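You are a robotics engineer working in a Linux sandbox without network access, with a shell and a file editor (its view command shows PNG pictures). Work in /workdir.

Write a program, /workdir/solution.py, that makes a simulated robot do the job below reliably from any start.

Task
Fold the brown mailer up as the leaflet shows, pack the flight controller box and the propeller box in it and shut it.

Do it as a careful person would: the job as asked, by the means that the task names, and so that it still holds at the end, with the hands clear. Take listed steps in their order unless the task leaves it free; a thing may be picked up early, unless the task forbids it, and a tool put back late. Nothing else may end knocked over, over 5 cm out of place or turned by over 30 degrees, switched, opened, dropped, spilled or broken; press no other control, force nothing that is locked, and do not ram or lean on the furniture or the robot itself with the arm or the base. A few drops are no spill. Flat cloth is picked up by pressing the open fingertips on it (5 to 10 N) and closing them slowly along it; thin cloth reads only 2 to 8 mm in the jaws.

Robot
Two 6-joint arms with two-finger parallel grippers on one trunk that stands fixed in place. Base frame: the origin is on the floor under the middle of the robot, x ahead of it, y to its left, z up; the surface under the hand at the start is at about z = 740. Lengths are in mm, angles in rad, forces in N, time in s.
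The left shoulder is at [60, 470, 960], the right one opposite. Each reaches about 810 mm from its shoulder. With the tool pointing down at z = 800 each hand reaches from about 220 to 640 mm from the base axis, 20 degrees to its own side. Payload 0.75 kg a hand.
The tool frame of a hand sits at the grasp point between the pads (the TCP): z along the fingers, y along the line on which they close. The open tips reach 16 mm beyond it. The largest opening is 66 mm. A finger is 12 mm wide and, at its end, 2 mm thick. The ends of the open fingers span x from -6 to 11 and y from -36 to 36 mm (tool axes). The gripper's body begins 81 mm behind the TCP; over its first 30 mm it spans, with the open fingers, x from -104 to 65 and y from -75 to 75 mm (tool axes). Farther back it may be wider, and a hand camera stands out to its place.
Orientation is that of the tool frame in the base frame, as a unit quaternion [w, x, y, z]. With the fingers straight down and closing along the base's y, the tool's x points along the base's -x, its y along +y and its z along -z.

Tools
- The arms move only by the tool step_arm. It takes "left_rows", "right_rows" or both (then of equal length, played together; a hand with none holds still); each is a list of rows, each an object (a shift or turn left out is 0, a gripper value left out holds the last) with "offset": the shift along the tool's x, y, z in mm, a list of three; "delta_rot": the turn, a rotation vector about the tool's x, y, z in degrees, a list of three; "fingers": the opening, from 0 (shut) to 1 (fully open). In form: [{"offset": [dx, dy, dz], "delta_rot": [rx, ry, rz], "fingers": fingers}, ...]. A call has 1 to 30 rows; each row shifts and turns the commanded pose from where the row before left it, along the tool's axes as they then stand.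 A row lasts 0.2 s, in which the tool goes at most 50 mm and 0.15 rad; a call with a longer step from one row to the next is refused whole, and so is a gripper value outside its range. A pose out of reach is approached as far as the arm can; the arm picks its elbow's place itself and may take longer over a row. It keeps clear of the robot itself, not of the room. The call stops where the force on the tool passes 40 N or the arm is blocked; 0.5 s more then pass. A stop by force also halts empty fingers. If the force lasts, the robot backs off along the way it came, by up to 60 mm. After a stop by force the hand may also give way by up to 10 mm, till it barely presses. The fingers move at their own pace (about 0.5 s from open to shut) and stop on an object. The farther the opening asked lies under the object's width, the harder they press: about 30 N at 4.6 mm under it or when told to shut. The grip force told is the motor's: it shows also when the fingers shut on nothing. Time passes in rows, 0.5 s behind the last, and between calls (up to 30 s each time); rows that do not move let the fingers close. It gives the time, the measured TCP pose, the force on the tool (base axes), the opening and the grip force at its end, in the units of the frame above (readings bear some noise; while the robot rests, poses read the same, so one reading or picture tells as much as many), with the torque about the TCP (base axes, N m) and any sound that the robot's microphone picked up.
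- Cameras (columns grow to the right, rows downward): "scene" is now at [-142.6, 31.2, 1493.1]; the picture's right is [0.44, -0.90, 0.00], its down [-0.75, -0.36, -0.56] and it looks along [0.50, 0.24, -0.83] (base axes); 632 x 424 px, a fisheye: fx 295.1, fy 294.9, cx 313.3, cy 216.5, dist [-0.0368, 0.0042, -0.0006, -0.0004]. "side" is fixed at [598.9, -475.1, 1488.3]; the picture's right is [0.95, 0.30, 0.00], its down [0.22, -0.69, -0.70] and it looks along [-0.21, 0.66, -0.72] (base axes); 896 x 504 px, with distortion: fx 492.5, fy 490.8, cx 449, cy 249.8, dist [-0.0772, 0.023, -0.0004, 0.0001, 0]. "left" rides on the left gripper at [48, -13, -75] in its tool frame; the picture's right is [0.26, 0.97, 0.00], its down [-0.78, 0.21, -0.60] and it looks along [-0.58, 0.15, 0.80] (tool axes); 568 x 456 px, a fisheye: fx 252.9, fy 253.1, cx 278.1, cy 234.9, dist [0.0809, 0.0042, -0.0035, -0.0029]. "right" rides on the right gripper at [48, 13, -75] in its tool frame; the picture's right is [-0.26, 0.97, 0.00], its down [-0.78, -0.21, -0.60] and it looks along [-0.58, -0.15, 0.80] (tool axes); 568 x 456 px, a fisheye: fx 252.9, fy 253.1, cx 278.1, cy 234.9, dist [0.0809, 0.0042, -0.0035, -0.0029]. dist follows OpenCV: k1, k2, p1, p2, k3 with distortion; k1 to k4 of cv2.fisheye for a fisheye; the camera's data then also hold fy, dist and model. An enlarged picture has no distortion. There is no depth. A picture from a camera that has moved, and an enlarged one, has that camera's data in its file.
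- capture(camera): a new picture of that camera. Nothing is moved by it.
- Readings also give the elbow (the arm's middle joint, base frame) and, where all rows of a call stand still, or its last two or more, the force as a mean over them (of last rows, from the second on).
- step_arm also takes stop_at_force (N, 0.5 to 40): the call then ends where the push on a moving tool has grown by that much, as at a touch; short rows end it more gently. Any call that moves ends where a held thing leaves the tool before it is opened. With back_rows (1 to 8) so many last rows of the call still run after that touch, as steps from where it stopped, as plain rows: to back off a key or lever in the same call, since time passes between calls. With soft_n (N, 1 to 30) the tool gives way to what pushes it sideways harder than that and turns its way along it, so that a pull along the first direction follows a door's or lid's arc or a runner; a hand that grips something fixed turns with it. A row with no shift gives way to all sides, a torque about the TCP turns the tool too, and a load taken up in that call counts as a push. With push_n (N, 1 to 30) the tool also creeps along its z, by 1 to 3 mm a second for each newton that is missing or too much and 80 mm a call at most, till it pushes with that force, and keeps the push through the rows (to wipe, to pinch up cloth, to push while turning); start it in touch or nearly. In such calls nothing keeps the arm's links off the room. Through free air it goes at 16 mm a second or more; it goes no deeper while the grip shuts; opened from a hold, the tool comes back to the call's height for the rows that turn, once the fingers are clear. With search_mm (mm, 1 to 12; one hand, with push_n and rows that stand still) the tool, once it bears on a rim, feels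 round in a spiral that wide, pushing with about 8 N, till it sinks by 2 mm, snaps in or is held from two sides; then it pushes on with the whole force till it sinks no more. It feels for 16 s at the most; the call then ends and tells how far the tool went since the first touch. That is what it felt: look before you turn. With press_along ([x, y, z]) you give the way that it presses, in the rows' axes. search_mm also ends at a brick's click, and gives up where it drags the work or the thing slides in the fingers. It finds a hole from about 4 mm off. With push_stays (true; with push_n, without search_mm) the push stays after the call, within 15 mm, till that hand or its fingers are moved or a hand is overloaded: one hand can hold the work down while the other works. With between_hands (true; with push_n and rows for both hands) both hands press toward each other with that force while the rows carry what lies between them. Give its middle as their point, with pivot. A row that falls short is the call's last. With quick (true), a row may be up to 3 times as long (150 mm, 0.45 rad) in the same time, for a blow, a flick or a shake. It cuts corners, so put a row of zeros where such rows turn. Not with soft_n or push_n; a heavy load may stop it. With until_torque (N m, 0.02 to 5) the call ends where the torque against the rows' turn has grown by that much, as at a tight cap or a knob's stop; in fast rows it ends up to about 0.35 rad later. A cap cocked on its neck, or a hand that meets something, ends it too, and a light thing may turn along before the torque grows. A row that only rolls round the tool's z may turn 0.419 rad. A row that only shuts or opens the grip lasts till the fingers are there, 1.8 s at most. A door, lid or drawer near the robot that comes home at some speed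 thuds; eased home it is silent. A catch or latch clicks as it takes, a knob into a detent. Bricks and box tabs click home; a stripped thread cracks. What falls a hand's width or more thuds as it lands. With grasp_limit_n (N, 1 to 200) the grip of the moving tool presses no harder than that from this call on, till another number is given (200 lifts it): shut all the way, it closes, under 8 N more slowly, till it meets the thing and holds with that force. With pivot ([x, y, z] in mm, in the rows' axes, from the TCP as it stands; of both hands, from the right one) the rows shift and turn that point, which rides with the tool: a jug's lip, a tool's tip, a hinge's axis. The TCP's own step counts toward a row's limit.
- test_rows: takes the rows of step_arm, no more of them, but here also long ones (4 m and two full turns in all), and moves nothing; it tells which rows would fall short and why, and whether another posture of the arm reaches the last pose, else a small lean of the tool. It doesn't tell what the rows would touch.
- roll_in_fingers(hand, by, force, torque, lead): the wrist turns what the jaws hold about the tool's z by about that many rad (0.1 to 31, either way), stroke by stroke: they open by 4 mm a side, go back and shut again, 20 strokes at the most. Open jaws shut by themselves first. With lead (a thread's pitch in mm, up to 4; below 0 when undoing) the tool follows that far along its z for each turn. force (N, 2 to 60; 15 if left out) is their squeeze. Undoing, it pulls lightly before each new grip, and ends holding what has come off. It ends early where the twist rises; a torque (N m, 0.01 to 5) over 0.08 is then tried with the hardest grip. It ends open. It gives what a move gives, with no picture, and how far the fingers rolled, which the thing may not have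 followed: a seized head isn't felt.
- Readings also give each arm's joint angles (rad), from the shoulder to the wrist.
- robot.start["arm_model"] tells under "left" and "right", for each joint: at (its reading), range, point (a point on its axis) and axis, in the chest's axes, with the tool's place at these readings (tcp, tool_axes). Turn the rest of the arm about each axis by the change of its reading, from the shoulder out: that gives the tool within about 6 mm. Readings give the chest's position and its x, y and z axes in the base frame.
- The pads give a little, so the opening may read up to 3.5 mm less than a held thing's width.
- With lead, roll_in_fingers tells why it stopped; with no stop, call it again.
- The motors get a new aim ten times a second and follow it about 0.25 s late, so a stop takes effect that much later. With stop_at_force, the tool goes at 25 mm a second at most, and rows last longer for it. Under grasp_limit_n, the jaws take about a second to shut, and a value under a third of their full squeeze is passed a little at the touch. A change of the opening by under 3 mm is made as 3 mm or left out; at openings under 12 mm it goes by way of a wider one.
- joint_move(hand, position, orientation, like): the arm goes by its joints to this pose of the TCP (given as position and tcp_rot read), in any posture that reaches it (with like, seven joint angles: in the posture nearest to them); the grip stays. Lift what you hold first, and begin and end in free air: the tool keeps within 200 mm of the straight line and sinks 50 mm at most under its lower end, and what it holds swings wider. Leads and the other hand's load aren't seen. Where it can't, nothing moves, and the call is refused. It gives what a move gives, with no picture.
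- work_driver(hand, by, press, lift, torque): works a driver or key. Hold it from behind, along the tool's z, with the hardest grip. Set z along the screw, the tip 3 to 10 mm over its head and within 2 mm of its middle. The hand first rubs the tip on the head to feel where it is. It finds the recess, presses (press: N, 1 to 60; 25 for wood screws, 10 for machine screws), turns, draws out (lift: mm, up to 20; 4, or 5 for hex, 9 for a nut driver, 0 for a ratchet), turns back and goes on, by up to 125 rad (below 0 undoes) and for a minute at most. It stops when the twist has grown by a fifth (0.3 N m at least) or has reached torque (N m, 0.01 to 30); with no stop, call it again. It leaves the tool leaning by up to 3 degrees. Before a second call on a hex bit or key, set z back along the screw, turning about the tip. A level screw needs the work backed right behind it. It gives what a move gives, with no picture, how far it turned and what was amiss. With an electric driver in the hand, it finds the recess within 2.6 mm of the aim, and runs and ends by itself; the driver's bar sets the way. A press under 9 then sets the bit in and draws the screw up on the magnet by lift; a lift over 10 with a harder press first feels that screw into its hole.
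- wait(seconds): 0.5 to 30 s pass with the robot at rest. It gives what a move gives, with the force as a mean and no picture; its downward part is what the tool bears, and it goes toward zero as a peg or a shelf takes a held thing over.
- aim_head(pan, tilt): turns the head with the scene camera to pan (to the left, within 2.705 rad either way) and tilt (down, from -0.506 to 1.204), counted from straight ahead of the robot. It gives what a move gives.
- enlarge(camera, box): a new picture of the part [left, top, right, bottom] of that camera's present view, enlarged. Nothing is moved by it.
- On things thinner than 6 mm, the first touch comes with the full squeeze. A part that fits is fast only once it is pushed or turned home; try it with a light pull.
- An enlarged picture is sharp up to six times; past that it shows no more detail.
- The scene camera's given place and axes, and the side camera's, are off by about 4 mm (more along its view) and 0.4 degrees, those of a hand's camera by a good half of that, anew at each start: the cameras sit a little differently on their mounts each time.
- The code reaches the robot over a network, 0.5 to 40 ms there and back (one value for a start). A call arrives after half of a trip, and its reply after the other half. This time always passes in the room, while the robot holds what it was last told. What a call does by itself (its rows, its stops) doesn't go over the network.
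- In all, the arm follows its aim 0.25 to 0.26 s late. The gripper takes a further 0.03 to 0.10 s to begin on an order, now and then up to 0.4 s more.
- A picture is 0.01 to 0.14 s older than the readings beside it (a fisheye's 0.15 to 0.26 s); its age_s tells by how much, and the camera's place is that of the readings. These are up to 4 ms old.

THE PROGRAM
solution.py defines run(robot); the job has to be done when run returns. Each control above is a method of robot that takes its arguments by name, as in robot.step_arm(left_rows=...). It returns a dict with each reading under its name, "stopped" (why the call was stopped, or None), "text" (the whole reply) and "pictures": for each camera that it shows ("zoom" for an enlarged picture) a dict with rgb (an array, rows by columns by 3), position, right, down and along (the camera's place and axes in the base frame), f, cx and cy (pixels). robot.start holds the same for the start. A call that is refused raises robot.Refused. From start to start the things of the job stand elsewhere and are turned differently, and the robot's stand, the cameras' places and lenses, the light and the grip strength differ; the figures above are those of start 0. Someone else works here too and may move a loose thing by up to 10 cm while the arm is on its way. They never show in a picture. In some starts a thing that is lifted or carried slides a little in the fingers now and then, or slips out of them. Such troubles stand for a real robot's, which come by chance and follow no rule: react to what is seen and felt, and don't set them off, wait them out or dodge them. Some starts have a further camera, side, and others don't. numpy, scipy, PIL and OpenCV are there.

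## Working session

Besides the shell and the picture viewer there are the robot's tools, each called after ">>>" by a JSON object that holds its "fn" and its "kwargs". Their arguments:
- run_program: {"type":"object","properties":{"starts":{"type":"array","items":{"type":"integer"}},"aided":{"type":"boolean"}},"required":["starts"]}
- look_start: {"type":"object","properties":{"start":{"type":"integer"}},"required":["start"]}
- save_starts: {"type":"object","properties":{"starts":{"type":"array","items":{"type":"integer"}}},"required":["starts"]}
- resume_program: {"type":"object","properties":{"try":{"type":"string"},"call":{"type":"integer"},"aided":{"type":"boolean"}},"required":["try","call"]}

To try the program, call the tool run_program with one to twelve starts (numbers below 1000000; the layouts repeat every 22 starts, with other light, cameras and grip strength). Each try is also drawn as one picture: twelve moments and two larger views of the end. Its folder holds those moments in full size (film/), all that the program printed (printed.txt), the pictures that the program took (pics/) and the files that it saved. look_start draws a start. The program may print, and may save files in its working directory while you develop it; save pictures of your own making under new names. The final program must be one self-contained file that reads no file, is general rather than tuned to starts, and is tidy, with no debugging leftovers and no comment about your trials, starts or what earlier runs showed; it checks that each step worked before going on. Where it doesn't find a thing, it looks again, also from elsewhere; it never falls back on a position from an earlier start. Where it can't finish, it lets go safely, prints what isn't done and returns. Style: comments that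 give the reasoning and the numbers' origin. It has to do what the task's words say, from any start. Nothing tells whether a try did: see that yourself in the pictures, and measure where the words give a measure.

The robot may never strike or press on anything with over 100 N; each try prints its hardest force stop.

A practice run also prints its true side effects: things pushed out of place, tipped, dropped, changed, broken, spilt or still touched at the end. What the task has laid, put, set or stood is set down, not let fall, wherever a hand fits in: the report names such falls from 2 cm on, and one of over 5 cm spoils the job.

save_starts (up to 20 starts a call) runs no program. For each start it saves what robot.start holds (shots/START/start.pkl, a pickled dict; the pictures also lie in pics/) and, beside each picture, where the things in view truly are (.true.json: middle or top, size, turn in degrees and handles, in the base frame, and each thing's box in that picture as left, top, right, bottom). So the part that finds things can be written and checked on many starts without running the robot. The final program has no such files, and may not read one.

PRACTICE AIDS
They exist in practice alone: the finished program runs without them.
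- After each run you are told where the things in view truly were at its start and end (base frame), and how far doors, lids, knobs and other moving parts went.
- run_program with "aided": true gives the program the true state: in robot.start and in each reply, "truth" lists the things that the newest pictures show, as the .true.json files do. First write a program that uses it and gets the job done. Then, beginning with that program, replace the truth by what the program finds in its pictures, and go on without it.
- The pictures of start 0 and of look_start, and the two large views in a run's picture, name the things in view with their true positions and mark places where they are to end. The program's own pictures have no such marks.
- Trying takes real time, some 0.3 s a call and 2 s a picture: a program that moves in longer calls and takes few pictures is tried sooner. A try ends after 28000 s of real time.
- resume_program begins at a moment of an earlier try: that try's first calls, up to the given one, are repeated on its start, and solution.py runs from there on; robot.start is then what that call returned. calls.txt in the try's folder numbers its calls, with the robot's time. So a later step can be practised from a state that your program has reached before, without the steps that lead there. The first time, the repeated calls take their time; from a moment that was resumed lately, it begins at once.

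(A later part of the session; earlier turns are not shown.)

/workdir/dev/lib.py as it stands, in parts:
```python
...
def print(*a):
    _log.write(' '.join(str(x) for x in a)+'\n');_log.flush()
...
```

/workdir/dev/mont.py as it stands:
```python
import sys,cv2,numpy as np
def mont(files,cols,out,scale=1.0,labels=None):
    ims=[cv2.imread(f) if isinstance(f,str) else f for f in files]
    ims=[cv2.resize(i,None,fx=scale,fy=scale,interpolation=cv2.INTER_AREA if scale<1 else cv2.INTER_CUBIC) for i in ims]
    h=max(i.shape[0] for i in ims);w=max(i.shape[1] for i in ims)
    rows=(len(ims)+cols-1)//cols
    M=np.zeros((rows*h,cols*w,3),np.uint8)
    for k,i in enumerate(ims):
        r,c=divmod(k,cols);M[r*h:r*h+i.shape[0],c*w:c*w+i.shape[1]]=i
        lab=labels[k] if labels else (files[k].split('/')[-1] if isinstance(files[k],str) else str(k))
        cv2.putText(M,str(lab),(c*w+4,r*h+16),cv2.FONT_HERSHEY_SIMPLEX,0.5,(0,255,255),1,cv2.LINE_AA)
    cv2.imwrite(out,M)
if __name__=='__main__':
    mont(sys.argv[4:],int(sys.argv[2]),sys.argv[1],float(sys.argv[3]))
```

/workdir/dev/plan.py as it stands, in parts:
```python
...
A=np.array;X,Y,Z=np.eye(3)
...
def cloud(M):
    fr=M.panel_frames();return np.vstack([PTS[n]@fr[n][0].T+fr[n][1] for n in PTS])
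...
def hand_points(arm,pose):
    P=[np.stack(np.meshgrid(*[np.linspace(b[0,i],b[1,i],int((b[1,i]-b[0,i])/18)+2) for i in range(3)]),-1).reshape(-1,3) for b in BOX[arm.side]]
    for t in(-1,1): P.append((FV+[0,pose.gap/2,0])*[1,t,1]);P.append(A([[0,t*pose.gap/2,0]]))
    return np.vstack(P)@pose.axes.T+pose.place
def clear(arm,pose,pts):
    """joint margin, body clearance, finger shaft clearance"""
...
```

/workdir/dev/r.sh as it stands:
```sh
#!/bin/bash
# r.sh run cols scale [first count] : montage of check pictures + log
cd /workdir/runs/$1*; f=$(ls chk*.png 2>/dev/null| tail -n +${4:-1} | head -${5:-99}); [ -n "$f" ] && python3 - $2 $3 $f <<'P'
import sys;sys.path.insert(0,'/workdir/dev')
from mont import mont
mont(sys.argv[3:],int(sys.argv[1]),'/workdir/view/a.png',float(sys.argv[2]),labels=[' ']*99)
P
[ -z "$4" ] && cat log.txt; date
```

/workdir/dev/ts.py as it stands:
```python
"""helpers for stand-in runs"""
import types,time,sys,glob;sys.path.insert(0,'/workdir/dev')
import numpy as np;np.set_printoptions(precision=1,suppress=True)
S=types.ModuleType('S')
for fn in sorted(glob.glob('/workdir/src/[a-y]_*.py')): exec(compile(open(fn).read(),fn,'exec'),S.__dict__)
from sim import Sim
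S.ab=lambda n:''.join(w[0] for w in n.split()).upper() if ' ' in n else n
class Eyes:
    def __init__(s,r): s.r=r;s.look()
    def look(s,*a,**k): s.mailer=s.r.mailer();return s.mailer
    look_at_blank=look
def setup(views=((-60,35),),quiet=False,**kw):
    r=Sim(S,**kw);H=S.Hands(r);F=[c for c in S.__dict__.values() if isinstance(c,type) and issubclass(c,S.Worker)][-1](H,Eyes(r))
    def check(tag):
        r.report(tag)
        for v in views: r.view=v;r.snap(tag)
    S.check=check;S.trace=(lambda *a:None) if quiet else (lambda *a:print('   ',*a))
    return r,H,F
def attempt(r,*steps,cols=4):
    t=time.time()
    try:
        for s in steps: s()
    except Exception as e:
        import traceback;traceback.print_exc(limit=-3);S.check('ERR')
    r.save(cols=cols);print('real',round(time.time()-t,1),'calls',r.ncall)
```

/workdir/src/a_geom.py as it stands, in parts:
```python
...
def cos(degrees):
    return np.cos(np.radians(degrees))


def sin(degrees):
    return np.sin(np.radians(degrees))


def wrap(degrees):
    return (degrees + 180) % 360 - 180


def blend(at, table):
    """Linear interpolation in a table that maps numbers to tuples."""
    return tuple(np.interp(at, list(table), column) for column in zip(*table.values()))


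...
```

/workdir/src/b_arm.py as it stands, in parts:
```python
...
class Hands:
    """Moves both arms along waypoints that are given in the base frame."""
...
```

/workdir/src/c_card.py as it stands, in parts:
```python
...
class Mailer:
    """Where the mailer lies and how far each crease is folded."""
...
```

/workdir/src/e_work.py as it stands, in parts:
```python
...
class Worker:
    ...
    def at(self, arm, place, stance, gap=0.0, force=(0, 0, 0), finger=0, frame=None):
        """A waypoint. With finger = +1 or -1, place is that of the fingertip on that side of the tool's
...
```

```bash
cd /workdir && for s in 7 0 22 29; do echo "--- $s"; cat runs/040_start$s/log.txt | cut -c1-260; done; dev/r.sh 040_start7 4 0.7 1 12
```

```text
--- 7
calibrate 0.8 [338.  159.9 740. ] -92.31 [ -9.8  -2.9   7.   -4.3   5.8 -24. ] [-16.5  -4.8   2.4  79.  -11.2 -94.7]
== stage survey call 32 t51 real 58
look 0.77 [337.3 159.7] -92.32 
align [ 34.7 -69.7   0. ] 2.32
lag [array([-7.5,  1.7, -0. ]), array([ -5.3, -43. ,  -0. ])]
look 0.83 [370.1 100.8] -89.99 
align [  1.9 -10.8   0. ] -0.01
lag [array([-6.7, -1. , -0. ]), array([ -7.4, -15.9,  -0. ])]
look 0.83 [376.9  89.5] -89.71 
align [-4.9  0.5  0. ] -0.29
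== stage align call 54 t93 real 114
hold [ 75.  147.    2.3]
edge 0.26 [-0.1 -1.5  0.5]
look 0.75 [379.3  92.7] -90.94 
edge -0.08 [-1.3 -3.2  0.2]
look 0.72 [381.4  95. ] -92.22 LW=9
edge -0.04 [-2.8 -0.8  0.2]
look 0.75 [383.2  97.5] -93.52 LW=21
hold [ 20.3 -23.1   1.4]
[96] M[384.0, 92.0, 741.0] y-94.0 t0 back=13  | l [121 14 129] e[-2 -3 2] F[-1 6 -3] g66 | r [ 20 -23  2] e[0 0 0] F[-2 2 20] g0
[behind] M[384.0, 92.0, 741.0] y-94.0 t0 back=13 LW=24  | l [57 82 60] e[0 0 0] F[ 1 -4 2] g66 | r [ 20 -23  2] e[0 0 0] F[-3 2 20] g0
[110] M[384.0, 92.0, 741.0] y-94.0 t0 back=13 LW=24  | l [84 10 51] e[-2 -4 -2] F[ 2 -5 2] g66 | r [ 21 -23  2] e[0 0 0] F[-2 2 19] g0
[158] M[384.0, 92.0, 741.0] y-94.0 t0 back=13  | l [ 99 -16 14] e[ 7 -5 -11] F[ 0 -0 8] g66 | r [ 21 -23  1] e[0 0 0] F[-3 2 19] g0
look 0.81 [382.1  96.4] -93.72 back=15 LW=24
== stage fold_back_wall call 100 t188 real 243
hold [ 27.3 -22.2   1.2]
edge 0.39 [-2.4 -1.6  0.3]
look 0.75 [381.9  96.2] -93.6 back=15 LFE=16 LW=24
[75] M[382.0, 89.0, 741.0] y-93.0 t0 LFE=19 front=73 back=15  | l [ 84 -46 64] e[ 8 0 -6] F[ 2 -5 -8] g66 | r [ 29 -23  1] e[ 2 -0 0] F[-0 2 18] g0
Traceback (most recent call last):
  File "solution.py", line 242, in move
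    count = max(self.rows_needed(arm, goal, step) for arm, goal in goals.items())
  File "solution.py", line 242, in <genexpr>
    count = max(self.rows_needed(arm, goal, step) for arm, goal in goals.items())
                ~~~~~~~~~~~~~~~~^^^^^^^^^^^^^^^^^
  File "solution.py", line 274, in rows_needed
    way = [arm.q] + arm.way_to(goal, np.arange(1, 9) / 8)
                    ~~~~~~~~~~^^^^^^^^^^^^^^^^^^^^^^^^^^^
  File "solution.py", line 212, in way_to
    raise Trouble(f"the {self.name} hand cannot reach {np.round(pose.place)}")
<run_path>.Trouble: the right hand cannot reach [404.  70. 744.]

[ERR] M[381.0, 87.0, 742.0] y-93.0 t0 LFE=19 back=16 front=34  | l [ 52 -100  41] e[-0 0 -0] F[ 1 -1 3] g66 | r [24 23 17] e[0 0 0] F[ 9 -5 1] g0
--- 0
calibrate 0.84 [331.5  66.7 740. ] -87.38 [  9.3   8.1 -10.1 -18.8  -2.4 -46.1] [-12.6  -2.6  10.4  25.9 -19.7 -52.9]
== stage survey call 32 t51 real 58
look 0.79 [331.   66.4] -87.41 
align [41.  23.6  0. ] -2.59
lag [array([-1.1, 11.7, -0. ]), array([-7. , -8.2, -0. ])]
look 0.84 [367.9  82.1] -90.9 
align [4.1 7.9 0. ] 0.9
lag [array([-3.6,  7. , -0. ]), array([-3.6, -4.8, -0. ])]
look 0.83 [374.1  89.3] -90.61 
align [-2.1  0.7  0. ] 0.61
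== stage align call 54 t88 real 104
hold [ 69.9 143.7   2.7]
edge -1.38 [ 1.8  1.5 -0. ]
look 0.78 [376.5  93. ] -91.36 LW=9
edge -1.27 [-2.5 -1.6 -0.1]
look 0.72 [378.1  95. ] -92.55 LW=22
hold [ 22.1 -23.9   3.7]
[96] M[376.0, 96.0, 741.0] y-93.0 t0   | l [121 15 127] e[-2 -1 1] F[-0 6 -3] g66 | r [ 23 -24  4] e[ 0 -0 0] F[-8 4 17] g0
[behind] M[376.0, 96.0, 741.0] y-93.0 t0 LW=26  | l [59 82 58] e[0 0 0] F[ 2 -5 2] g66 | r [ 23 -25  4] e[ 1 -1 0] F[-7 4 18] g0
[110] M[376.0, 96.0, 741.0] y-93.0 t0 LW=26  | l [83 10 51] e[-3 -4 -2] F[ 1 -4 0] g66 | r [ 23 -25  4] e[ 1 -1 0] F[-7 4 18] g0
[158] M[376.0, 96.0, 741.0] y-93.0 t0   | l [ 99 -16 12] e[ 7 -5 -13] F[-0 1 7] g65 | r [ 23 -25  4] e[ 1 -1 0] F[-6 2 18] g0
look 0.8 [377.6  93.3] -92.75 LW=26
== stage fold_back_wall call 93 t174 real 218
hold [ 27.4 -23.4   2.9]
edge -0.69 [-0.4 -2.9  0.1]
look 0.81 [376.7  92.5] -92.67 LFE=16 LW=26
[75] M[374.0, 93.0, 741.0] y-92.0 t0 LFE=20 front=70  | l [ 80 -48 66] e[ 3 -3 -4] F[ 3 -6 -5] g66 | r [ 29 -23  3] e[ 2 -1 0] F[-2 1 18] g0
hold [28.7 22.2  2.5]
[110] M[381.0, 89.0, 741.0] y-97.0 t0 LFE=19 front=97  | l [ 64 -18 66] e[-0 0 -0] F[ 1 -7 5] g54 | r [35 24 3] e[7 2 0] F[3 0 8] g0
[158] M[393.0, 86.0, 741.0] y-105.0 t0 LFE=14 front=57  | l [ 72 -11 11] e[ 7 -16 -19] F[ 2 -4 2] g31 | r [38 28 3] e[10 5 0] F[ 1 2 10] g0
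look 0.73 [395.5  85.5] -105.99 front=52 LFE=12 LW=26
== stage fold_front_wall call 123 t245 real 317
hold [143.9  -3.    2. ]
Traceback (most recent call last):
  File "solution.py", line 242, in move
    count = max(self.rows_needed(arm, goal, step) for arm, goal in goals.items())
  File "solution.py", line 242, in <genexpr>
    count = max(self.rows_needed(arm, goal, step) for arm, goal in goals.items())
                ~~~~~~~~~~~~~~~~^^^^^^^^^^^^^^^^^
  File "solution.py", line 274, in rows_needed
    way = [arm.q] + arm.way_to(goal, np.arange(1, 9) / 8)
                    ~~~~~~~~~~^^^^^^^^^^^^^^^^^^^^^^^^^^^
  File "solution.py", line 212, in way_to
    raise Trouble(f"the {self.name} hand cannot reach {np.round(pose.place)}")
<run_path>.Trouble: the left hand cannot reach [ 7666. -1830.   782.]

[ERR] M[393.0, 87.0, 741.0] y-106.0 t0 LFE=14 LW=26 front=51  | l [189 49 48] e[0 0 0] F[-1 -6 1] g0 | r [144 -3  2] e[ 0 -0 0] F[-6 1 18] g0
--- 22
calibrate 0.81 [332.   68.1 740. ] -87.35 [  7.2   5.3  -7.8 -20.5  -3.8 -46.6] [-12.7  -1.2   6.8  25.1 -19.7 -49.7]
== stage survey call 32 t50 real 55
look 0.81 [331.6  68.4] -87.35 
align [40.4 21.6  0. ] -2.65
lag [array([-0.6,  9.6, -0. ]), array([-7. , -6.5, -0. ])]
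look 0.84 [369.9  84.5] -90.54 
align [2.1 5.5 0. ] 0.54
== stage align call 44 t73 real 83
hold [ 72.8 146.1   3. ]
edge -0.26 [-2.7  0.2 -0.1]
look 0.78 [370.9  85.3] -91.62 LW=6
edge -0.45 [-2.4 -1.4 -0.2]
look 0.81 [372.8  87.6] -92.97 LW=18
hold [ 22.1 -25.5   4. ]
[96] M[369.0, 87.0, 741.0] y-94.0 t0 back=18 LW=25  | l [121 14 125] e[-2 -3 -2] F[-1 4 -3] g66 | r [ 22 -26  4] e[ 0 -0 0] F[-7 4 19] g0
[behind] M[369.0, 87.0, 741.0] y-94.0 t0 LW=25 back=18  | l [59 83 57] e[0 0 0] F[ 2 -6 2] g66 | r [ 23 -26  4] e[ 1 -0 0] F[-6 3 19] g0
[110] M[368.0, 87.0, 741.0] y-94.0 t0 back=17 LW=26  | l [83 7 50] e[-4 -7 -3] F[ 1 -4 -0] g66 | r [ 23 -26  4] e[ 1 -0 0] F[-6 3 19] g0
[158] M[368.0, 86.0, 741.0] y-94.0 t0 back=17  | l [ 97 -17 13] e[ 5 -6 -12] F[-1 2 8] g66 | r [ 23 -26  4] e[ 1 -0 0] F[-6 2 19] g0
look 0.77 [371.   84.7] -93.29 back=17 LW=25
== stage fold_back_wall call 83 t159 real 198
hold [ 26.9 -22.2   3.2]
edge -0.27 [-0.6 -4.  -0.3]
look 0.76 [370.7  84.3] -93.13 back=17 LFE=15 LW=25
[75] M[367.0, 83.0, 741.0] y-92.0 t0 LFE=18 front=73 back=18  | l [ 82 -47 65] e[ 6 -1 -5] F[ 2 -6 -6] g66 | r [ 29 -23  3] e[ 2 -1 -0] F[-1 1 19] g0
hold [25.2 22.6  2.6]
[110] M[371.0, 84.0, 742.0] y-94.0 t1 LFE=18 back=19 front=104 LO=-2 LT=2  | l [ 65 -20 67] e[ 1 -1 1] F[ 5 -9 10] g54 | r [26 26 3] e[1 3 1] F[-2 2 21] g0
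[158] M[375.0, 83.0, 741.0] y-97.0 t0 LFE=-36 front=150 back=19 RFE=-41  | l [66 -6 27] e[ 1 -10 -3] F[ 9 -12 23] g30 | r [27 29 3] e[ 2 6 -0] F[ 1 1 20] g0
look 0.14 [375.9  82. ] -96.95 front=47 back=13 LFE=20 LW=23 RFE=26
Traceback (most recent call last):
  File "solution.py", line 1098, in do
    (getattr(s.F,f) if isinstance(f,str) else f)();s.stage(f if isinstance(f,str) else f.__name__)
    ~~~~~~~~~~~~~~~~~~~~~~~~~~~~~~~~~~~~~~~~~~~~^^
  File "solution.py", line 927, in fold_front_wall
    self.raise_wall("front")
    ~~~~~~~~~~~~~~~^^^^^^^^^
  File "solution.py", line 921, in raise_wall
    self.eyes.look({wall: 88, handle: 1} | ({"lid": -10} if wall == "back" else {"right front ear": -5}))
    ~~~~~~~~~~~~~~^^^^^^^^^^^^^^^^^^^^^^^^^^^^^^^^^^^^^^^^^^^^^^^^^^^^^^^^^^^^^^^^^^^^^^^^^^^^^^^^^^^^^^^
  File "solution.py", line 682, in look
    raise Trouble("the mailer is no longer seen")
<run_path>.Trouble: the mailer is no longer seen

[ERR] M[375.0, 82.0, 760.0] y-97.0 t19 LFE=-15 RFE=-21  | l [237 -21 121] e[0 1 1] F[-1 -1 -3] g66 | r [229 12 120] e[0 0 0] F[-4 2 -1] g0
--- 29
calibrate 0.83 [338.  159.2 740. ] -92.19 [ -9.8  -3.9   8.1  -3.6   5.  -24.9] [ -17.2   -4.3    2.8   79.3  -11.7 -102.1]
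== stage survey call 32 t52 real 58
look 0.8 [338.6 159.3] -92.19 
align [ 33.4 -69.3   0. ] 2.19
lag [array([-3.2,  1.9, -0. ]), array([ -6.6, -42.7,  -0. ])]
look 0.81 [367.8 107.7] -90.28 
align [  4.2 -17.7   0. ] 0.28
lag [array([-9.1, -1.2, -0. ]), array([ -5.9, -20.6,  -0. ])]
look 0.8 [376.2  96.6] -90.44 
align [-4.2 -6.6  0. ] 0.44
== stage align call 54 t95 real 116
hold [ 74.9 146.5   2. ]
edge 0.21 [-2.2 -1.3  0.5]
look 0.77 [377.8  98.8] -91.61 LW=12
hold [ 22.3 -23.6   1.1]
[96] M[377.0, 93.0, 741.0] y-92.0 t0 LW=27 back=85 lid=8  | l [125 17 128] e[3 1 2] F[-0 6 -3] g66 | r [ 23 -24  1] e[0 0 0] F[-3 3 19] g0
[behind] M[377.0, 93.0, 741.0] y-92.0 t0 LBE=7 LW=14 back=40  | l [61 84 60] e[0 0 0] F[ 2 -4 2] g66 | r [ 23 -24  1] e[ 0 -0 0] F[-3 3 19] g0
[110] M[376.0, 93.0, 741.0] y-92.0 t0 LW=14 back=110  | l [83 13 52] e[-3 -1 -1] F[-0 3 -1] g66 | r [ 22 -25  1] e[ 0 -1 0] F[-4 2 20] g0
[158] M[376.0, 93.0, 741.0] y-92.0 t0 LBE=-28 LW=14 back=147 lid=-40  | l [90 -4 34] e[-3 8 9] F[-0 6 23] g66 | r [ 22 -25  1] e[-0 -1 0] F[-3 2 20] g0
look 0.72 [375.7  98.6] -91.52 back=84 lid=-19 LW=15
== stage fold_back_wall call 86 t171 real 224
hold [ 27.6 -23.1   1. ]
edge 0.5 [-2.1 -2.4  0.2]
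look 0.75 [375.5  98.4] -91.56 back=83 lid=-16 LFE=12 LW=15
[75] M[375.0, 92.0, 741.0] y-91.0 t0 LFE=18 front=74 back=82 LBE=-10 RBE=-12 LW=14  | l [ 83 -45 64] e[ 7 1 -6] F[ 3 -6 -7] g66 | r [ 29 -23  1] e[ 1 -0 -0] F[-2 3 20] g0
hold [27.1 20.8  0.8]
[110] M[381.0, 90.0, 742.0] y-96.0 t0 back=78 LFE=18 front=99 RBE=-12 LBE=-10 lid=-18 LW=14  | l [ 66 -17 67] e[1 1 1] F[ 3 -8 7] g54 | r [30 24 1] e[3 3 0] F[ 2 2 10] g0
  STOP call 109 stopped in row 6 (left hand): the held thing left the tool; the commanded pose is now the measured one
[158] M[396.0, 87.0, 741.0] y-106.0 t0 LFE=13 back=77 front=58 RBE=-12 lid=-18 LBE=-10  | l [73 -9 14] e[ 8 -13 -16] F[-2 -1 -4] g31 | r [35 30 1] e[ 8 10 0] F[ 2 1 14] g0
look 0.38 [394.2  92.5] -106.75 front=53 back=77 lid=-11 LFE=11 LW=14
== stage fold_front_wall call 118 t246 real 325
hold [142.8  -0.7   1.3]
hold [142.   -2.4   3. ]
Traceback (most recent call last):
  File "solution.py", line 242, in move
    count = max(self.rows_needed(arm, goal, step) for arm, goal in goals.items())
  File "solution.py", line 242, in <genexpr>
    count = max(self.rows_needed(arm, goal, step) for arm, goal in goals.items())
                ~~~~~~~~~~~~~~~~^^^^^^^^^^^^^^^^^
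  File "solution.py", line 274, in rows_needed
    way = [arm.q] + arm.way_to(goal, np.arange(1, 9) / 8)
                    ~~~~~~~~~~^^^^^^^^^^^^^^^^^^^^^^^^^^^
  File "solution.py", line 212, in way_to
    raise Trouble(f"the {self.name} hand cannot reach {np.round(pose.place)}")
<run_path>.Trouble: the right hand cannot reach [432.  30. 762.]

[ERR] M[385.0, 90.0, 742.0] y-103.0 t0 RBE=-10 LBE=94 LFE=82 LW=14 back=72  | l [142 -2  3] e[ 0 -0 -0] F[-2 4 21] g0 | r [125 85 28] e[75 38 6] F[ 3 -2 2] g0
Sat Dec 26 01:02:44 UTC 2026
```

View /workdir/view/a.png

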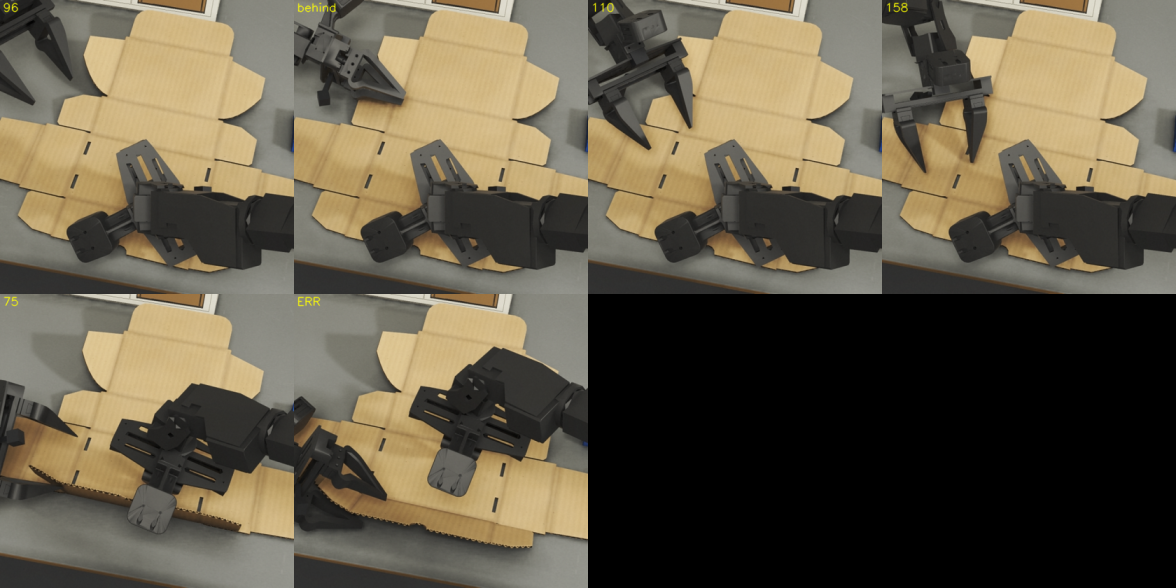

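```bash
cd /workdir && cat dev/plan.py; cat dev/p6.py; cat dev/grip.py | head -60; nproc
```

```text
"""static clearance of a gripper pose, and search for stances"""
from ts import *
from ts import S
from scipy.spatial import ConvexHull
import cv2
A=np.array;X,Y,Z=np.eye(3)
def grid(o,step=6):
    lo,hi=o.min(0),o.max(0);g=np.stack(np.meshgrid(np.arange(lo[0],hi[0],step*2),np.arange(lo[1],hi[1],step*2)),-1).reshape(-1,2)
    g=[p for p in g if cv2.pointPolygonTest(o.astype(np.float32),tuple(map(float,p)),False)>0]
    for a,b in zip(o,np.roll(o,-1,0)): g+=list(np.linspace(a,b,int(np.linalg.norm(b-a)/step)+2))
    return np.c_[A(g),np.full(len(g),1.4)]
PTS={n:grid(p.outline) for n,p in S.PANELS.items()}
def cloud(M):
    fr=M.panel_frames();return np.vstack([PTS[n]@fr[n][0].T+fr[n][1] for n in PTS])
def boxes(sg): return A([[[-24,-76,-115],[14,76,-90]],[[-42,-30,-150],[20,30,-115]],[[-118,-21,-156],[-63,21,-112]],[[-70,-12,-150],[-40,12,-130]],[[36,13*sg-14,-112],[65,13*sg+14,-85]],[[-30,-30,-246],[30,30,-150]]],float)
FV=A([(x,y,z) for z,xs,ys in((-14,(-10,8),(1.5,7)),(-58,(-28,21),(6,27)),(-69,(-32,24),(7.5,28)),(-92,(-24,14),(7.5,28))) for x in xs for y in ys],float)
FE=np.unique(ConvexHull(FV).equations.round(4),axis=0)
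def corners(sg): return A([[b[i,0],b[j,1],b[k,2]] for b in boxes(sg) for i in(0,1) for j in(0,1) for k in(0,1)])
COR={s:corners(s) for s in(-1,1)};BOX={s:boxes(s) for s in(-1,1)}
def hand_points(arm,pose):
    P=[np.stack(np.meshgrid(*[np.linspace(b[0,i],b[1,i],int((b[1,i]-b[0,i])/18)+2) for i in range(3)]),-1).reshape(-1,3) for b in BOX[arm.side]]
    for t in(-1,1): P.append((FV+[0,pose.gap/2,0])*[1,t,1]);P.append(A([[0,t*pose.gap/2,0]]))
    return np.vstack(P)@pose.axes.T+pose.place
def clear(arm,pose,pts):
    """joint margin, body clearance, finger shaft clearance"""
    q=arm.solve(pose.place,pose.axes)
    if q is None: return -1,-50,-50,None
    jm=min((q-S.JOINT_RANGE[:,0]).min(),((S.JOINT_RANGE[:,1]-q)*A([1,3,1,1,1,1])).min())
    L=(pts-pose.place)@pose.axes;L=L[(np.abs(L[:,1])<105)&(L[:,2]<5)&(L[:,0]<95)];B=BOX[arm.side]
    body=30;fing=30
    if len(L):
        d=np.maximum(B[None,:,0]-L[:,None],L[:,None]-B[None,:,1]);body=(np.linalg.norm(np.maximum(d,0),axis=2)+np.minimum(d.max(2),0)).min()
        K=L.copy();K[:,1]=np.abs(K[:,1])-pose.gap/2;fing=(K@FE[:,:3].T+FE[:,3]).max(1).min()
    C=COR[arm.side]@pose.axes.T+pose.place
    body=min(body,(C[:,2]-743-16*((C[:,1]<-160)|(C[:,1]>400))).min(),np.maximum(C[:,0]-185,C[:,2]-860).min())
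    W=pose.place-216*pose.axes[:,2];body=min(body,max(W[0]-208,W[2]-960))
    return jm,body,fing,q
def search(F,arm,items,gap=0,finger=0,other=None,fixed=False,n=1500,seed=0,fw=4,show=4,x0=None):
    """items: (place, angles); the stance runs linearly from first to last"""
    M=F.mailer;clouds=[]
    for p,ang in items:
        c=cloud(S.Mailer(M.origin[0],M.origin[1],M.heading,ang))
        clouds.append(c if other is None else np.vstack([c,hand_points(F.hands.other(arm),other)]))
    T=np.linspace(0,1,len(items))
    def ev(x,v=False,cut=-1e9):
        sc=[]
        for t,(p,_),c in zip(T,items,clouds):
            st=tuple(x[:3]+(0 if fixed else t)*x[3:]);jm,b,f,q=clear(arm,F.at(arm,p,st,gap,finger=finger),c);sc.append(min(jm*100,b,f*fw+4,25))
            if v: print('     ',np.round(st),'jm %.2f body %.0f finger %.1f'%(jm,b,f),None if q is None else np.array2string(q,precision=2))
            if sc[-1]<cut: return sc[-1]
        return min(sc)+.05*np.mean(sc)-.004*np.abs(x[3:]).sum()*(not fixed)
    rng=np.random.default_rng(seed);pop=[]
    for i in range(n):
        x=np.r_[rng.uniform([-180,0,-180],[180,85,180]),rng.normal(size=3)*[30,15,30]] if x0 is None else A(x0)+rng.normal(size=6)*12
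        pop.append((ev(x,cut=-25),x))
    pop.sort(key=lambda a:-a[0]);out=[]
    for s,x in pop[:show*2]:
        s=ev(x)
        for i in range(260):
            y=x+rng.normal(size=6)*(14 if i<100 else 4)*(rng.random(6)<.5);e=ev(y,cut=s-2)
            if e>s: s,x=e,y
        out.append((s,x))
    out.sort(key=lambda a:-a[0])
    for s,x in out[:show]: print('  score %.1f'%s,np.round(x[:3]),'' if fixed else np.round(x[:3]+x[3:]))
    ev(out[0][1],True);return out[0][1]
def view(F,arm,items,stances,gap=0,finger=0,other=None):
    M=F.mailer
    for t,(p,ang) in zip(np.linspace(0,1,len(items)),items):
        c=cloud(S.Mailer(M.origin[0],M.origin[1],M.heading,ang))
        if other is not None: c=np.vstack([c,hand_points(F.hands.other(arm),other)])
        st=tuple(A(stances[0])*(1-t)+A(stances[-1])*t);jm,b,f,q=clear(arm,F.at(arm,p,st,gap,finger=finger),c)
        print('     ',np.round(p),np.round(st),'jm %.2f body %.0f finger %.1f'%(jm,b,f),None if q is None else np.array2string(q,precision=2))
def optimise(F,arms,items,keys,gap=0,finger=0,iters=1200,fw=4,seed=0,other=None,cap=20,verbose=True):
    """items: (key value, place, angles[, gap]); keys: {key value: stance}"""
    M=F.mailer;cl={}
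    for arm in arms:
        cl[arm]=[cloud(S.Mailer(M.origin[0],M.origin[1],M.heading,it[2])) for it in items]
        if other is not None: cl[arm]=[np.vstack([c,hand_points(F.hands.other(arm),F.at(F.hands.other(arm),*other))]) for c in cl[arm]]
    K=list(keys)
    def ev(x,v=False,cut=-1e9):
        tab=dict(zip(K,map(tuple,x)));tot=0;rows=[]
        for arm in arms:
            q0=None
            for i,(it,c) in enumerate(zip(items,cl[arm])):
                st=S.blend(it[0],tab);jm,b,f,q=clear(arm,F.at(arm,it[1],st,it[3] if len(it)>3 else gap,finger=finger),c)
                s=min(jm*70,b,f*fw+8,cap);tot-=np.exp(min(-s/5,20))+.0001*(q0 is not None and q is not None and 60*np.sum((q-q0)**2)+1e5*(np.abs(q-q0).max()>2));q0=q
                if v:
                    if arm is arms[0]: rows.append(f'   {it[0]:.0f} {np.round(it[1])} {np.round(st)}')
                    rows[i]+=f' | {arm.name[0]} jm{jm:.2f} b{b:.0f} f{f:.0f}'+('' if q is None else f' q3 {q[3]:.1f} q5 {q[5]:.1f}')
                if tot<cut: return tot
        if v: print('\n'.join(rows).replace('. ',' ').replace('.]',']'))
        return tot
    rng=np.random.default_rng(seed);x=A(list(keys.values()),float);s=ev(x)
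    for i in range(iters):
        y=x.copy();k=rng.integers(len(K));d=rng.normal(size=3)*[12,5,12]*rng.choice([.3,1])
        y[k:k+rng.integers(1,3)]+=d;e=ev(y,cut=s)
        if e>s: s,x=e,y
    print('cost %.2f'%-s,{k:tuple(int(round(u)) for u in v) for k,v in zip(K,x)})
    if verbose: ev(x,True)
from p4 import *
st={30: (10, 55, -95), 90: (15, 40, -95), 120: (10, 30, -90), 180: (-10, 18, -90),225:(-60,17,-90), 270: (-86, 21, -85)}
view_=lambda arm,hold,it:clear(arm,F.at(arm,*hold),hand_points(H.other(arm),F.at(H.other(arm),it[1],S.blend(it[0],st),it[3],finger=1)))[1]
c1=cloud(S.Mailer(372,90,-90,state(0,())|{'right outer':90,'right top':90,'right inner':90,'left outer':90,'left top':90,'left inner':90,'back':88,'lid':0}));c1=c1[c1[:,2]>748]
for hold in(((40,-10,3),(0,8,55)),((35,-10,3),(-30,15,60)),((30,-10,3),(-30,20,180)),((35,0,3),(-45,20,90)),((35,0,3),(-30,18,115))):
    print(hold,[int(view_(R,hold,it)) for it in items],[np.round(clear(a,F.at(a,*hold),c1)[:3],1) for a in(L,R)])
optimise(F,[L,R],items,st,finger=1,iters=1)
import sys,os;os.chdir('/tmp');sys.path.insert(0,'/workdir/dev')
exec(open('/workdir/dev/lib.py').read())
from builtins import print
from mont import mont
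G=pickle.load(open('/workdir/runs/021_start3/grip.pkl','rb'));ims=[]
for k,ax in ((2,0),(3,1),(4,1)):
    (P,R),gap,pic=G[k];s=3
    zs=np.arange(-230,20,1/s);us=np.arange(-125 if ax==0 else -90,90,1/s);Zz,U=np.meshgrid(zs,us)
    X=P+Zz[...,None]*R[:,2]+U[...,None]*R[:,ax];uv=project(pic,X).astype(np.float32)
    im=cv2.remap(pic['rgb'][...,::-1],uv[...,0],uv[...,1],cv2.INTER_CUBIC);im=(255*(im/255.)**.55).astype(np.uint8)
    for z in range(-220,20,20):
        c=int((z-zs[0])*s);cv2.line(im,(c,0),(c,999),(0,0,255) if z==0 else (255,200,0),1);cv2.putText(im,str(z),(c+2,40),0,.4,(0,0,200))
    for u in range(-120,90,20):
        c=int((u-us[0])*s);cv2.line(im,(0,c),(999,c),(0,0,255) if u==0 else (255,200,0),1);cv2.putText(im,str(u),(2,c-2),0,.4,(0,0,200))
    ims.append(im)
mont([ims[0],ims[1]],2,'/workdir/view/a.png',1)
2
```

```bash
cd /workdir/dev && cat p4.py | head -30; cat ts.py | head -40; cat > p7.py <<'E'
from plan import *
import itertools
H=S.Hands.__new__(S.Hands)
E
sed -n 1,12p p5.py
```

```text
from plan import *
r,H,F=setup(pose=(372,90,-90))
L,R=H.left,H.right
def state(s,side):
    th=min(s,90);ph=max(0,s-90)
    a={'back':82,'front':85,'lid':-5}
    for sd in('left','right'):
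        for e in('front','back'): a[f'{sd} {e} ear']=90
    for sd in side: a|={f'{sd} outer':th,f'{sd} top':ph/2,f'{sd} inner':ph/2}
    return a
def contact(s,rho=44):
    th=min(s,90);ph=max(0,s-90);d=lambda a:A([S.cos(a),0,S.sin(a)])
    return A([93.3,0,1.4])+63.1*d(th)+6.7*d(th+ph/2)+rho*d(s)+2.5*d(s-90)
items=[]
for s in (60,90,120,150,180,200,225,250,268):
    p=contact(s);g=np.interp(s,(110,160,185),(0,60,60)) if s<=185 else 97-p[0]
    items.append((s,p+[0,-2,0],state(s,('left','right')),g))
if __name__=='__main__':
  optimise(F,[L,R],items,{60:(0,55,-90),120:(-20,40,-90),180:(-90,25,-90),268:(-90,25,-90)},finger=1,iters=1)
  optimise(F,[L,R],items,{60:(0,55,-90),120:(20,25,-90),180:(-90,25,-90),268:(-90,25,-90)},finger=1,iters=1500)
  for done in((),('left','right')):
    print('holder',done)
    search(F,R,[(A([25,0,3]),state(0,done) if not done else state(0,())|{'right outer':90,'right top':90,'right inner':90})],fixed=True,other=F.at(L,items[4][1],(-90,25,-90),60,finger=1),n=600,show=3)
"""helpers for stand-in runs"""
import types,time,sys,glob;sys.path.insert(0,'/workdir/dev')
import numpy as np;np.set_printoptions(precision=1,suppress=True)
S=types.ModuleType('S')
for fn in sorted(glob.glob('/workdir/src/[a-y]_*.py')): exec(compile(open(fn).read(),fn,'exec'),S.__dict__)
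from sim import Sim
S.ab=lambda n:''.join(w[0] for w in n.split()).upper() if ' ' in n else n
class Eyes:
    def __init__(s,r): s.r=r;s.look()
    def look(s,*a,**k): s.mailer=s.r.mailer();return s.mailer
    look_at_blank=look
def setup(views=((-60,35),),quiet=False,**kw):
    r=Sim(S,**kw);H=S.Hands(r);F=[c for c in S.__dict__.values() if isinstance(c,type) and issubclass(c,S.Worker)][-1](H,Eyes(r))
    def check(tag):
        r.report(tag)
        for v in views: r.view=v;r.snap(tag)
    S.check=check;S.trace=(lambda *a:None) if quiet else (lambda *a:print('   ',*a))
    return r,H,F
def attempt(r,*steps,cols=4):
    t=time.time()
    try:
        for s in steps: s()
    except Exception as e:
        import traceback;traceback.print_exc(limit=-3);S.check('ERR')
    r.save(cols=cols);print('real',round(time.time()-t,1),'calls',r.ncall)
from plan import *
import sys
r,H,F=setup(pose=(372,90,-90))
L,R=H.left,H.right
end=int(sys.argv[1]);w='back' if end>0 else 'front'
items=[]
for e in range(20,171,15):
    a={'back':84,'front':85,'lid':-5,f'left {w} ear':e,f'right {w} ear':e}
    if end<0: a|={'left back ear':88,'right back ear':88}
    p,_=F.behind_ear(end,e,42,22);items.append((e,p,a))
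other=((140,0,3),(-6,41,35))
K=[({20:(15,55,0),95:(0,58,10),170:(-15,58,20)},{20:(15,55,0),95:(0,58,-10),170:(-15,58,-30)},{20:(15,50,-90),95:(0,45,-90),170:(-15,45,-120)}),
```

```bash
cd /workdir/dev && cat > p7.py <<'E'
from plan import *
r,H,F=setup(pose=(372,90,-90))
L,R=H.left,H.right
st={0: (0,60,-90), 30: (-12, 64, -125), 60: (-22, 58, -158), 125: (-25, 56, -160), 160: (-26, 51, -161)}
def behind(angle,x=66,radius=53):
    along=A([0,-S.cos(angle),S.sin(angle)]);place=A([x,-56.5,0])+radius*along
    return F.at(L,place,S.blend(angle,st),np.interp(angle,(100,130),(66,30)),finger=-1)
def score(stance,spot,gap,angs,v=False):
    out=[]
    for pos in((362,80),(384,100)):
        F.eyes.mailer=S.Mailer(*pos,-90)
        for a in angs:
            key=(pos,a)
            if key not in C: C[key]=np.vstack([(lambda c:c[c[:,2]>747])(cloud(S.Mailer(*pos,-90,{'back':86,'lid':0,'front':a}))),hand_points(L,behind(a))])
            jm,b,f,q=clear(R,F.at(R,(*spot,3),stance,gap),C[key])
            if q is None: return -99
            out.append(min(jm*60,b,f*2+4,(q[2]-.55)*60))
            if v: print(pos,a,'jm %.2f b %.0f f %.0f'%(jm,b,f),np.array2string(q,precision=2))
    return min(out)+.02*np.mean(out)
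C={}
rng=np.random.default_rng(0)
for angs,lo,hi in(((60,110,150),(-10,8),(45,35)),((0,40,75),(-10,-35),(45,10))):
  for gap in(0,60):
    res=[]
    for i in range(700):
        az,ln=rng.uniform(-90,40),rng.uniform(10,50)
        sp=rng.uniform(-180,180) if gap==0 else az+rng.choice([0,180])
        x=np.r_[az,ln,S.wrap(sp),rng.uniform(lo,hi)];res.append((score(tuple(x[:3]),x[3:],gap,angs),x))
    res.sort(key=lambda a:-a[0]);print(angs,gap)
    for s,x in res[:6]: print('  %.1f'%s,np.round(x))
E
timeout 550 python3 p7.py
```

```text
(60, 110, 150) 0
  -0.6 [-71.  21.  83.  21.  32.]
  -2.2 [ 8. 49. 90. 40. 23.]
  -3.9 [-47.  26. 133.  14.  32.]
  -4.0 [  9.  13. -91.  41.  22.]
  -4.0 [-46.  22.  16.  24.  24.]
  -4.1 [-70.  19. -17.  37.  26.]
(60, 110, 150) 60
  -1.5 [-90.  25.  90.  40.  32.]
  -2.3 [-67.  19. 113.  24.  27.]
  -3.9 [-90.  25.  90.  37.  35.]
  -4.1 [-79.  24. 101.  28.  30.]
  -5.5 [-82.  37. -82.  41.  31.]
  -7.5 [-73.  17. 107.  37.  16.]
(0, 40, 75) 0
  22.1 [-36.  12.  97.  38. -23.]
  18.8 [  7.  31.  87.  44. -28.]
  18.7 [-61.  13.  86.  41.  -9.]
  15.2 [-50.  13. 106.  31. -19.]
  14.5 [-23.  14.  54.  42.   1.]
  13.8 [  4.  15. -29.  36. -32.]
(0, 40, 75) 60
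  8.9 [-57.  13. 123.  32.  -1.]
  8.8 [-43.  17. 137.  17.   7.]
  6.8 [-48.  21. 132.  35.   7.]
  6.1 [-52.  21. 128.  25.   5.]
  5.5 [-61.  22. 119.  32.   5.]
  3.0 [-39.  17. -39.  33.  -4.]
```

```bash
cd /workdir/dev && cat > p7.py <<'E'
from plan import *
import sys
r,H,F=setup(pose=(372,90,-90))
L,R=H.left,H.right
st={0: (0,60,-90), 30: (-12, 64, -125), 60: (-22, 58, -158), 125: (-25, 56, -160), 160: (-26, 51, -161)}
def behind(angle,x=66,radius=53):
    along=A([0,-S.cos(angle),S.sin(angle)]);place=A([x,-56.5,0])+radius*along
    return F.at(L,place,S.blend(angle,st),np.interp(angle,(100,130),(66,30)),finger=-1)
Y0=float(sys.argv[1])
def score(stance,spot,gap,angs,v=False):
    out=[]
    for pos in((366,Y0-5),(380,Y0+8)):
        F.eyes.mailer=S.Mailer(*pos,-90)
        for a in angs:
            key=(pos,a)
            if key not in C: C[key]=np.vstack([(lambda c:c[c[:,2]>747])(cloud(S.Mailer(*pos,-90,{'back':82,'lid':-10,'front':a}))),hand_points(L,behind(a))])
            jm,b,f,q=clear(R,F.at(R,(*spot,3),stance,gap),C[key])
            if q is None: return -99
            out.append(min(jm*60,b,f*2+4,(q[2]-.5)*60))
            if v: print('     ',pos,a,'jm %.2f b %.0f f %.0f'%(jm,b,f),np.array2string(q,precision=2))
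    return min(out)+.02*np.mean(out)
C={}
rng=np.random.default_rng(0)
angs=(60,110,150)
for x0,gap in(([-71,21,83,21,32],0),([8,49,90,40,23],0),([-47,26,133,14,32],0),([9,13,-91,41,22],0),([-46,22,16,24,24],0),([-67,19,113,24,27],60)):
    x=A(x0,float);s=score(tuple(x[:3]),x[3:],gap,angs)
    for i in range(350):
        y=x+rng.normal(size=5)*[10,4,10,5,4]*(rng.random(5)<.5);y[3]=np.clip(y[3],0,45)
        if gap: y[2]=y[0]+180
        e=score(tuple(y[:3]),y[3:],gap,angs)
        if e>s: s,x=e,y
    print('%.1f'%s,np.round(x),gap)
    if s>8: score(tuple(x[:3]),x[3:],gap,angs,True)
E
(timeout 550 python3 p7.py 90 > /tmp/a.txt &  timeout 550 python3 p7.py 70 > /tmp/b.txt; wait); cat /tmp/a.txt; echo; cat /tmp/b.txt
```

```text
10.2 [-70.  23.  94.  34.  37.] 0
      (366, 85.0) 60 jm 0.57 b 10 f 17 [ 1.08  1.02  0.98 -0.34  0.87 -1.94]
      (366, 85.0) 110 jm 0.57 b 10 f 14 [ 1.08  1.02  0.98 -0.34  0.87 -1.94]
      (366, 85.0) 150 jm 0.57 b 10 f 3 [ 1.08  1.02  0.98 -0.34  0.87 -1.94]
      (380, 98.0) 60 jm 0.31 b 10 f 17 [ 1.07  1.1   0.81 -0.32  0.95 -1.99]
      (380, 98.0) 110 jm 0.31 b 10 f 14 [ 1.07  1.1   0.81 -0.32  0.95 -1.99]
      (380, 98.0) 150 jm 0.31 b 10 f 3 [ 1.07  1.1   0.81 -0.32  0.95 -1.99]
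4.6 [ 4. 48. 94. 41. 32.] 0
6.1 [-45.  23. 128.  20.  36.] 0
-4.2 [  9.  10. -85.  45.  22.] 0
6.6 [-54.  23.   8.  21.  29.] 0
9.3 [-83.  23.  97.  45.  43.] 60
      (366, 85.0) 60 jm 0.49 b 9 f 9 [ 1.08  1.04  0.94 -0.4   0.96 -1.99]
      (366, 85.0) 110 jm 0.49 b 9 f 9 [ 1.08  1.04  0.94 -0.4   0.96 -1.99]
      (366, 85.0) 150 jm 0.49 b 9 f 3 [ 1.08  1.04  0.94 -0.4   0.96 -1.99]
      (380, 98.0) 60 jm 0.22 b 9 f 9 [ 1.07  1.13  0.75 -0.38  1.05 -2.04]
      (380, 98.0) 110 jm 0.22 b 9 f 9 [ 1.07  1.13  0.75 -0.38  1.05 -2.04]
      (380, 98.0) 150 jm 0.22 b 9 f 3 [ 1.07  1.13  0.75 -0.38  1.05 -2.04]

10.1 [-76.  21.  91.  23.  35.] 0
      (366, 65.0) 60 jm 0.56 b 10 f 19 [ 1.07  1.02  0.96 -0.33  0.94 -1.92]
      (366, 65.0) 110 jm 0.56 b 10 f 15 [ 1.07  1.02  0.96 -0.33  0.94 -1.92]
      (366, 65.0) 150 jm 0.56 b 10 f 3 [ 1.07  1.02  0.96 -0.33  0.94 -1.92]
      (380, 78.0) 60 jm 0.29 b 10 f 19 [ 1.06  1.11  0.78 -0.31  1.02 -1.97]
      (380, 78.0) 110 jm 0.29 b 10 f 15 [ 1.06  1.11  0.78 -0.31  1.02 -1.97]
      (380, 78.0) 150 jm 0.29 b 10 f 3 [ 1.06  1.11  0.78 -0.31  1.02 -1.97]
5.8 [10. 46. 98. 45. 25.] 0
10.7 [-72.  23.  96.  13.  38.] 0
      (366, 65.0) 60 jm 0.54 b 10 f 15 [ 1.08  1.02  0.97 -0.37  0.88 -1.97]
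      (366, 65.0) 110 jm 0.54 b 11 f 13 [ 1.08  1.02  0.97 -0.37  0.88 -1.97]
      (366, 65.0) 150 jm 0.54 b 11 f 3 [ 1.08  1.02  0.97 -0.37  0.88 -1.97]
      (380, 78.0) 60 jm 0.28 b 10 f 15 [ 1.07  1.11  0.8  -0.34  0.96 -2.02]
      (380, 78.0) 110 jm 0.28 b 11 f 13 [ 1.07  1.11  0.8  -0.34  0.96 -2.02]
      (380, 78.0) 150 jm 0.28 b 11 f 3 [ 1.07  1.11  0.8  -0.34  0.96 -2.02]
-3.7 [  9.   8. -89.  34.  22.] 0
6.6 [-54.  23.   8.  21.  29.] 0
9.6 [-87.  17.  93.  39.  29.] 60
      (366, 65.0) 60 jm 0.56 b 10 f 22 [ 1.06  1.02  0.95 -0.28  1.04 -2.  ]
      (366, 65.0) 110 jm 0.56 b 10 f 10 [ 1.06  1.02  0.95 -0.28  1.04 -2.  ]
      (366, 65.0) 150 jm 0.56 b 10 f 3 [ 1.06  1.02  0.95 -0.28  1.04 -2.  ]
      (380, 78.0) 60 jm 0.29 b 10 f 22 [ 1.05  1.11  0.76 -0.27  1.12 -2.04]
      (380, 78.0) 110 jm 0.29 b 10 f 10 [ 1.05  1.11  0.76 -0.27  1.12 -2.04]
      (380, 78.0) 150 jm 0.29 b 10 f 3 [ 1.05  1.11  0.76 -0.27  1.12 -2.04]
```

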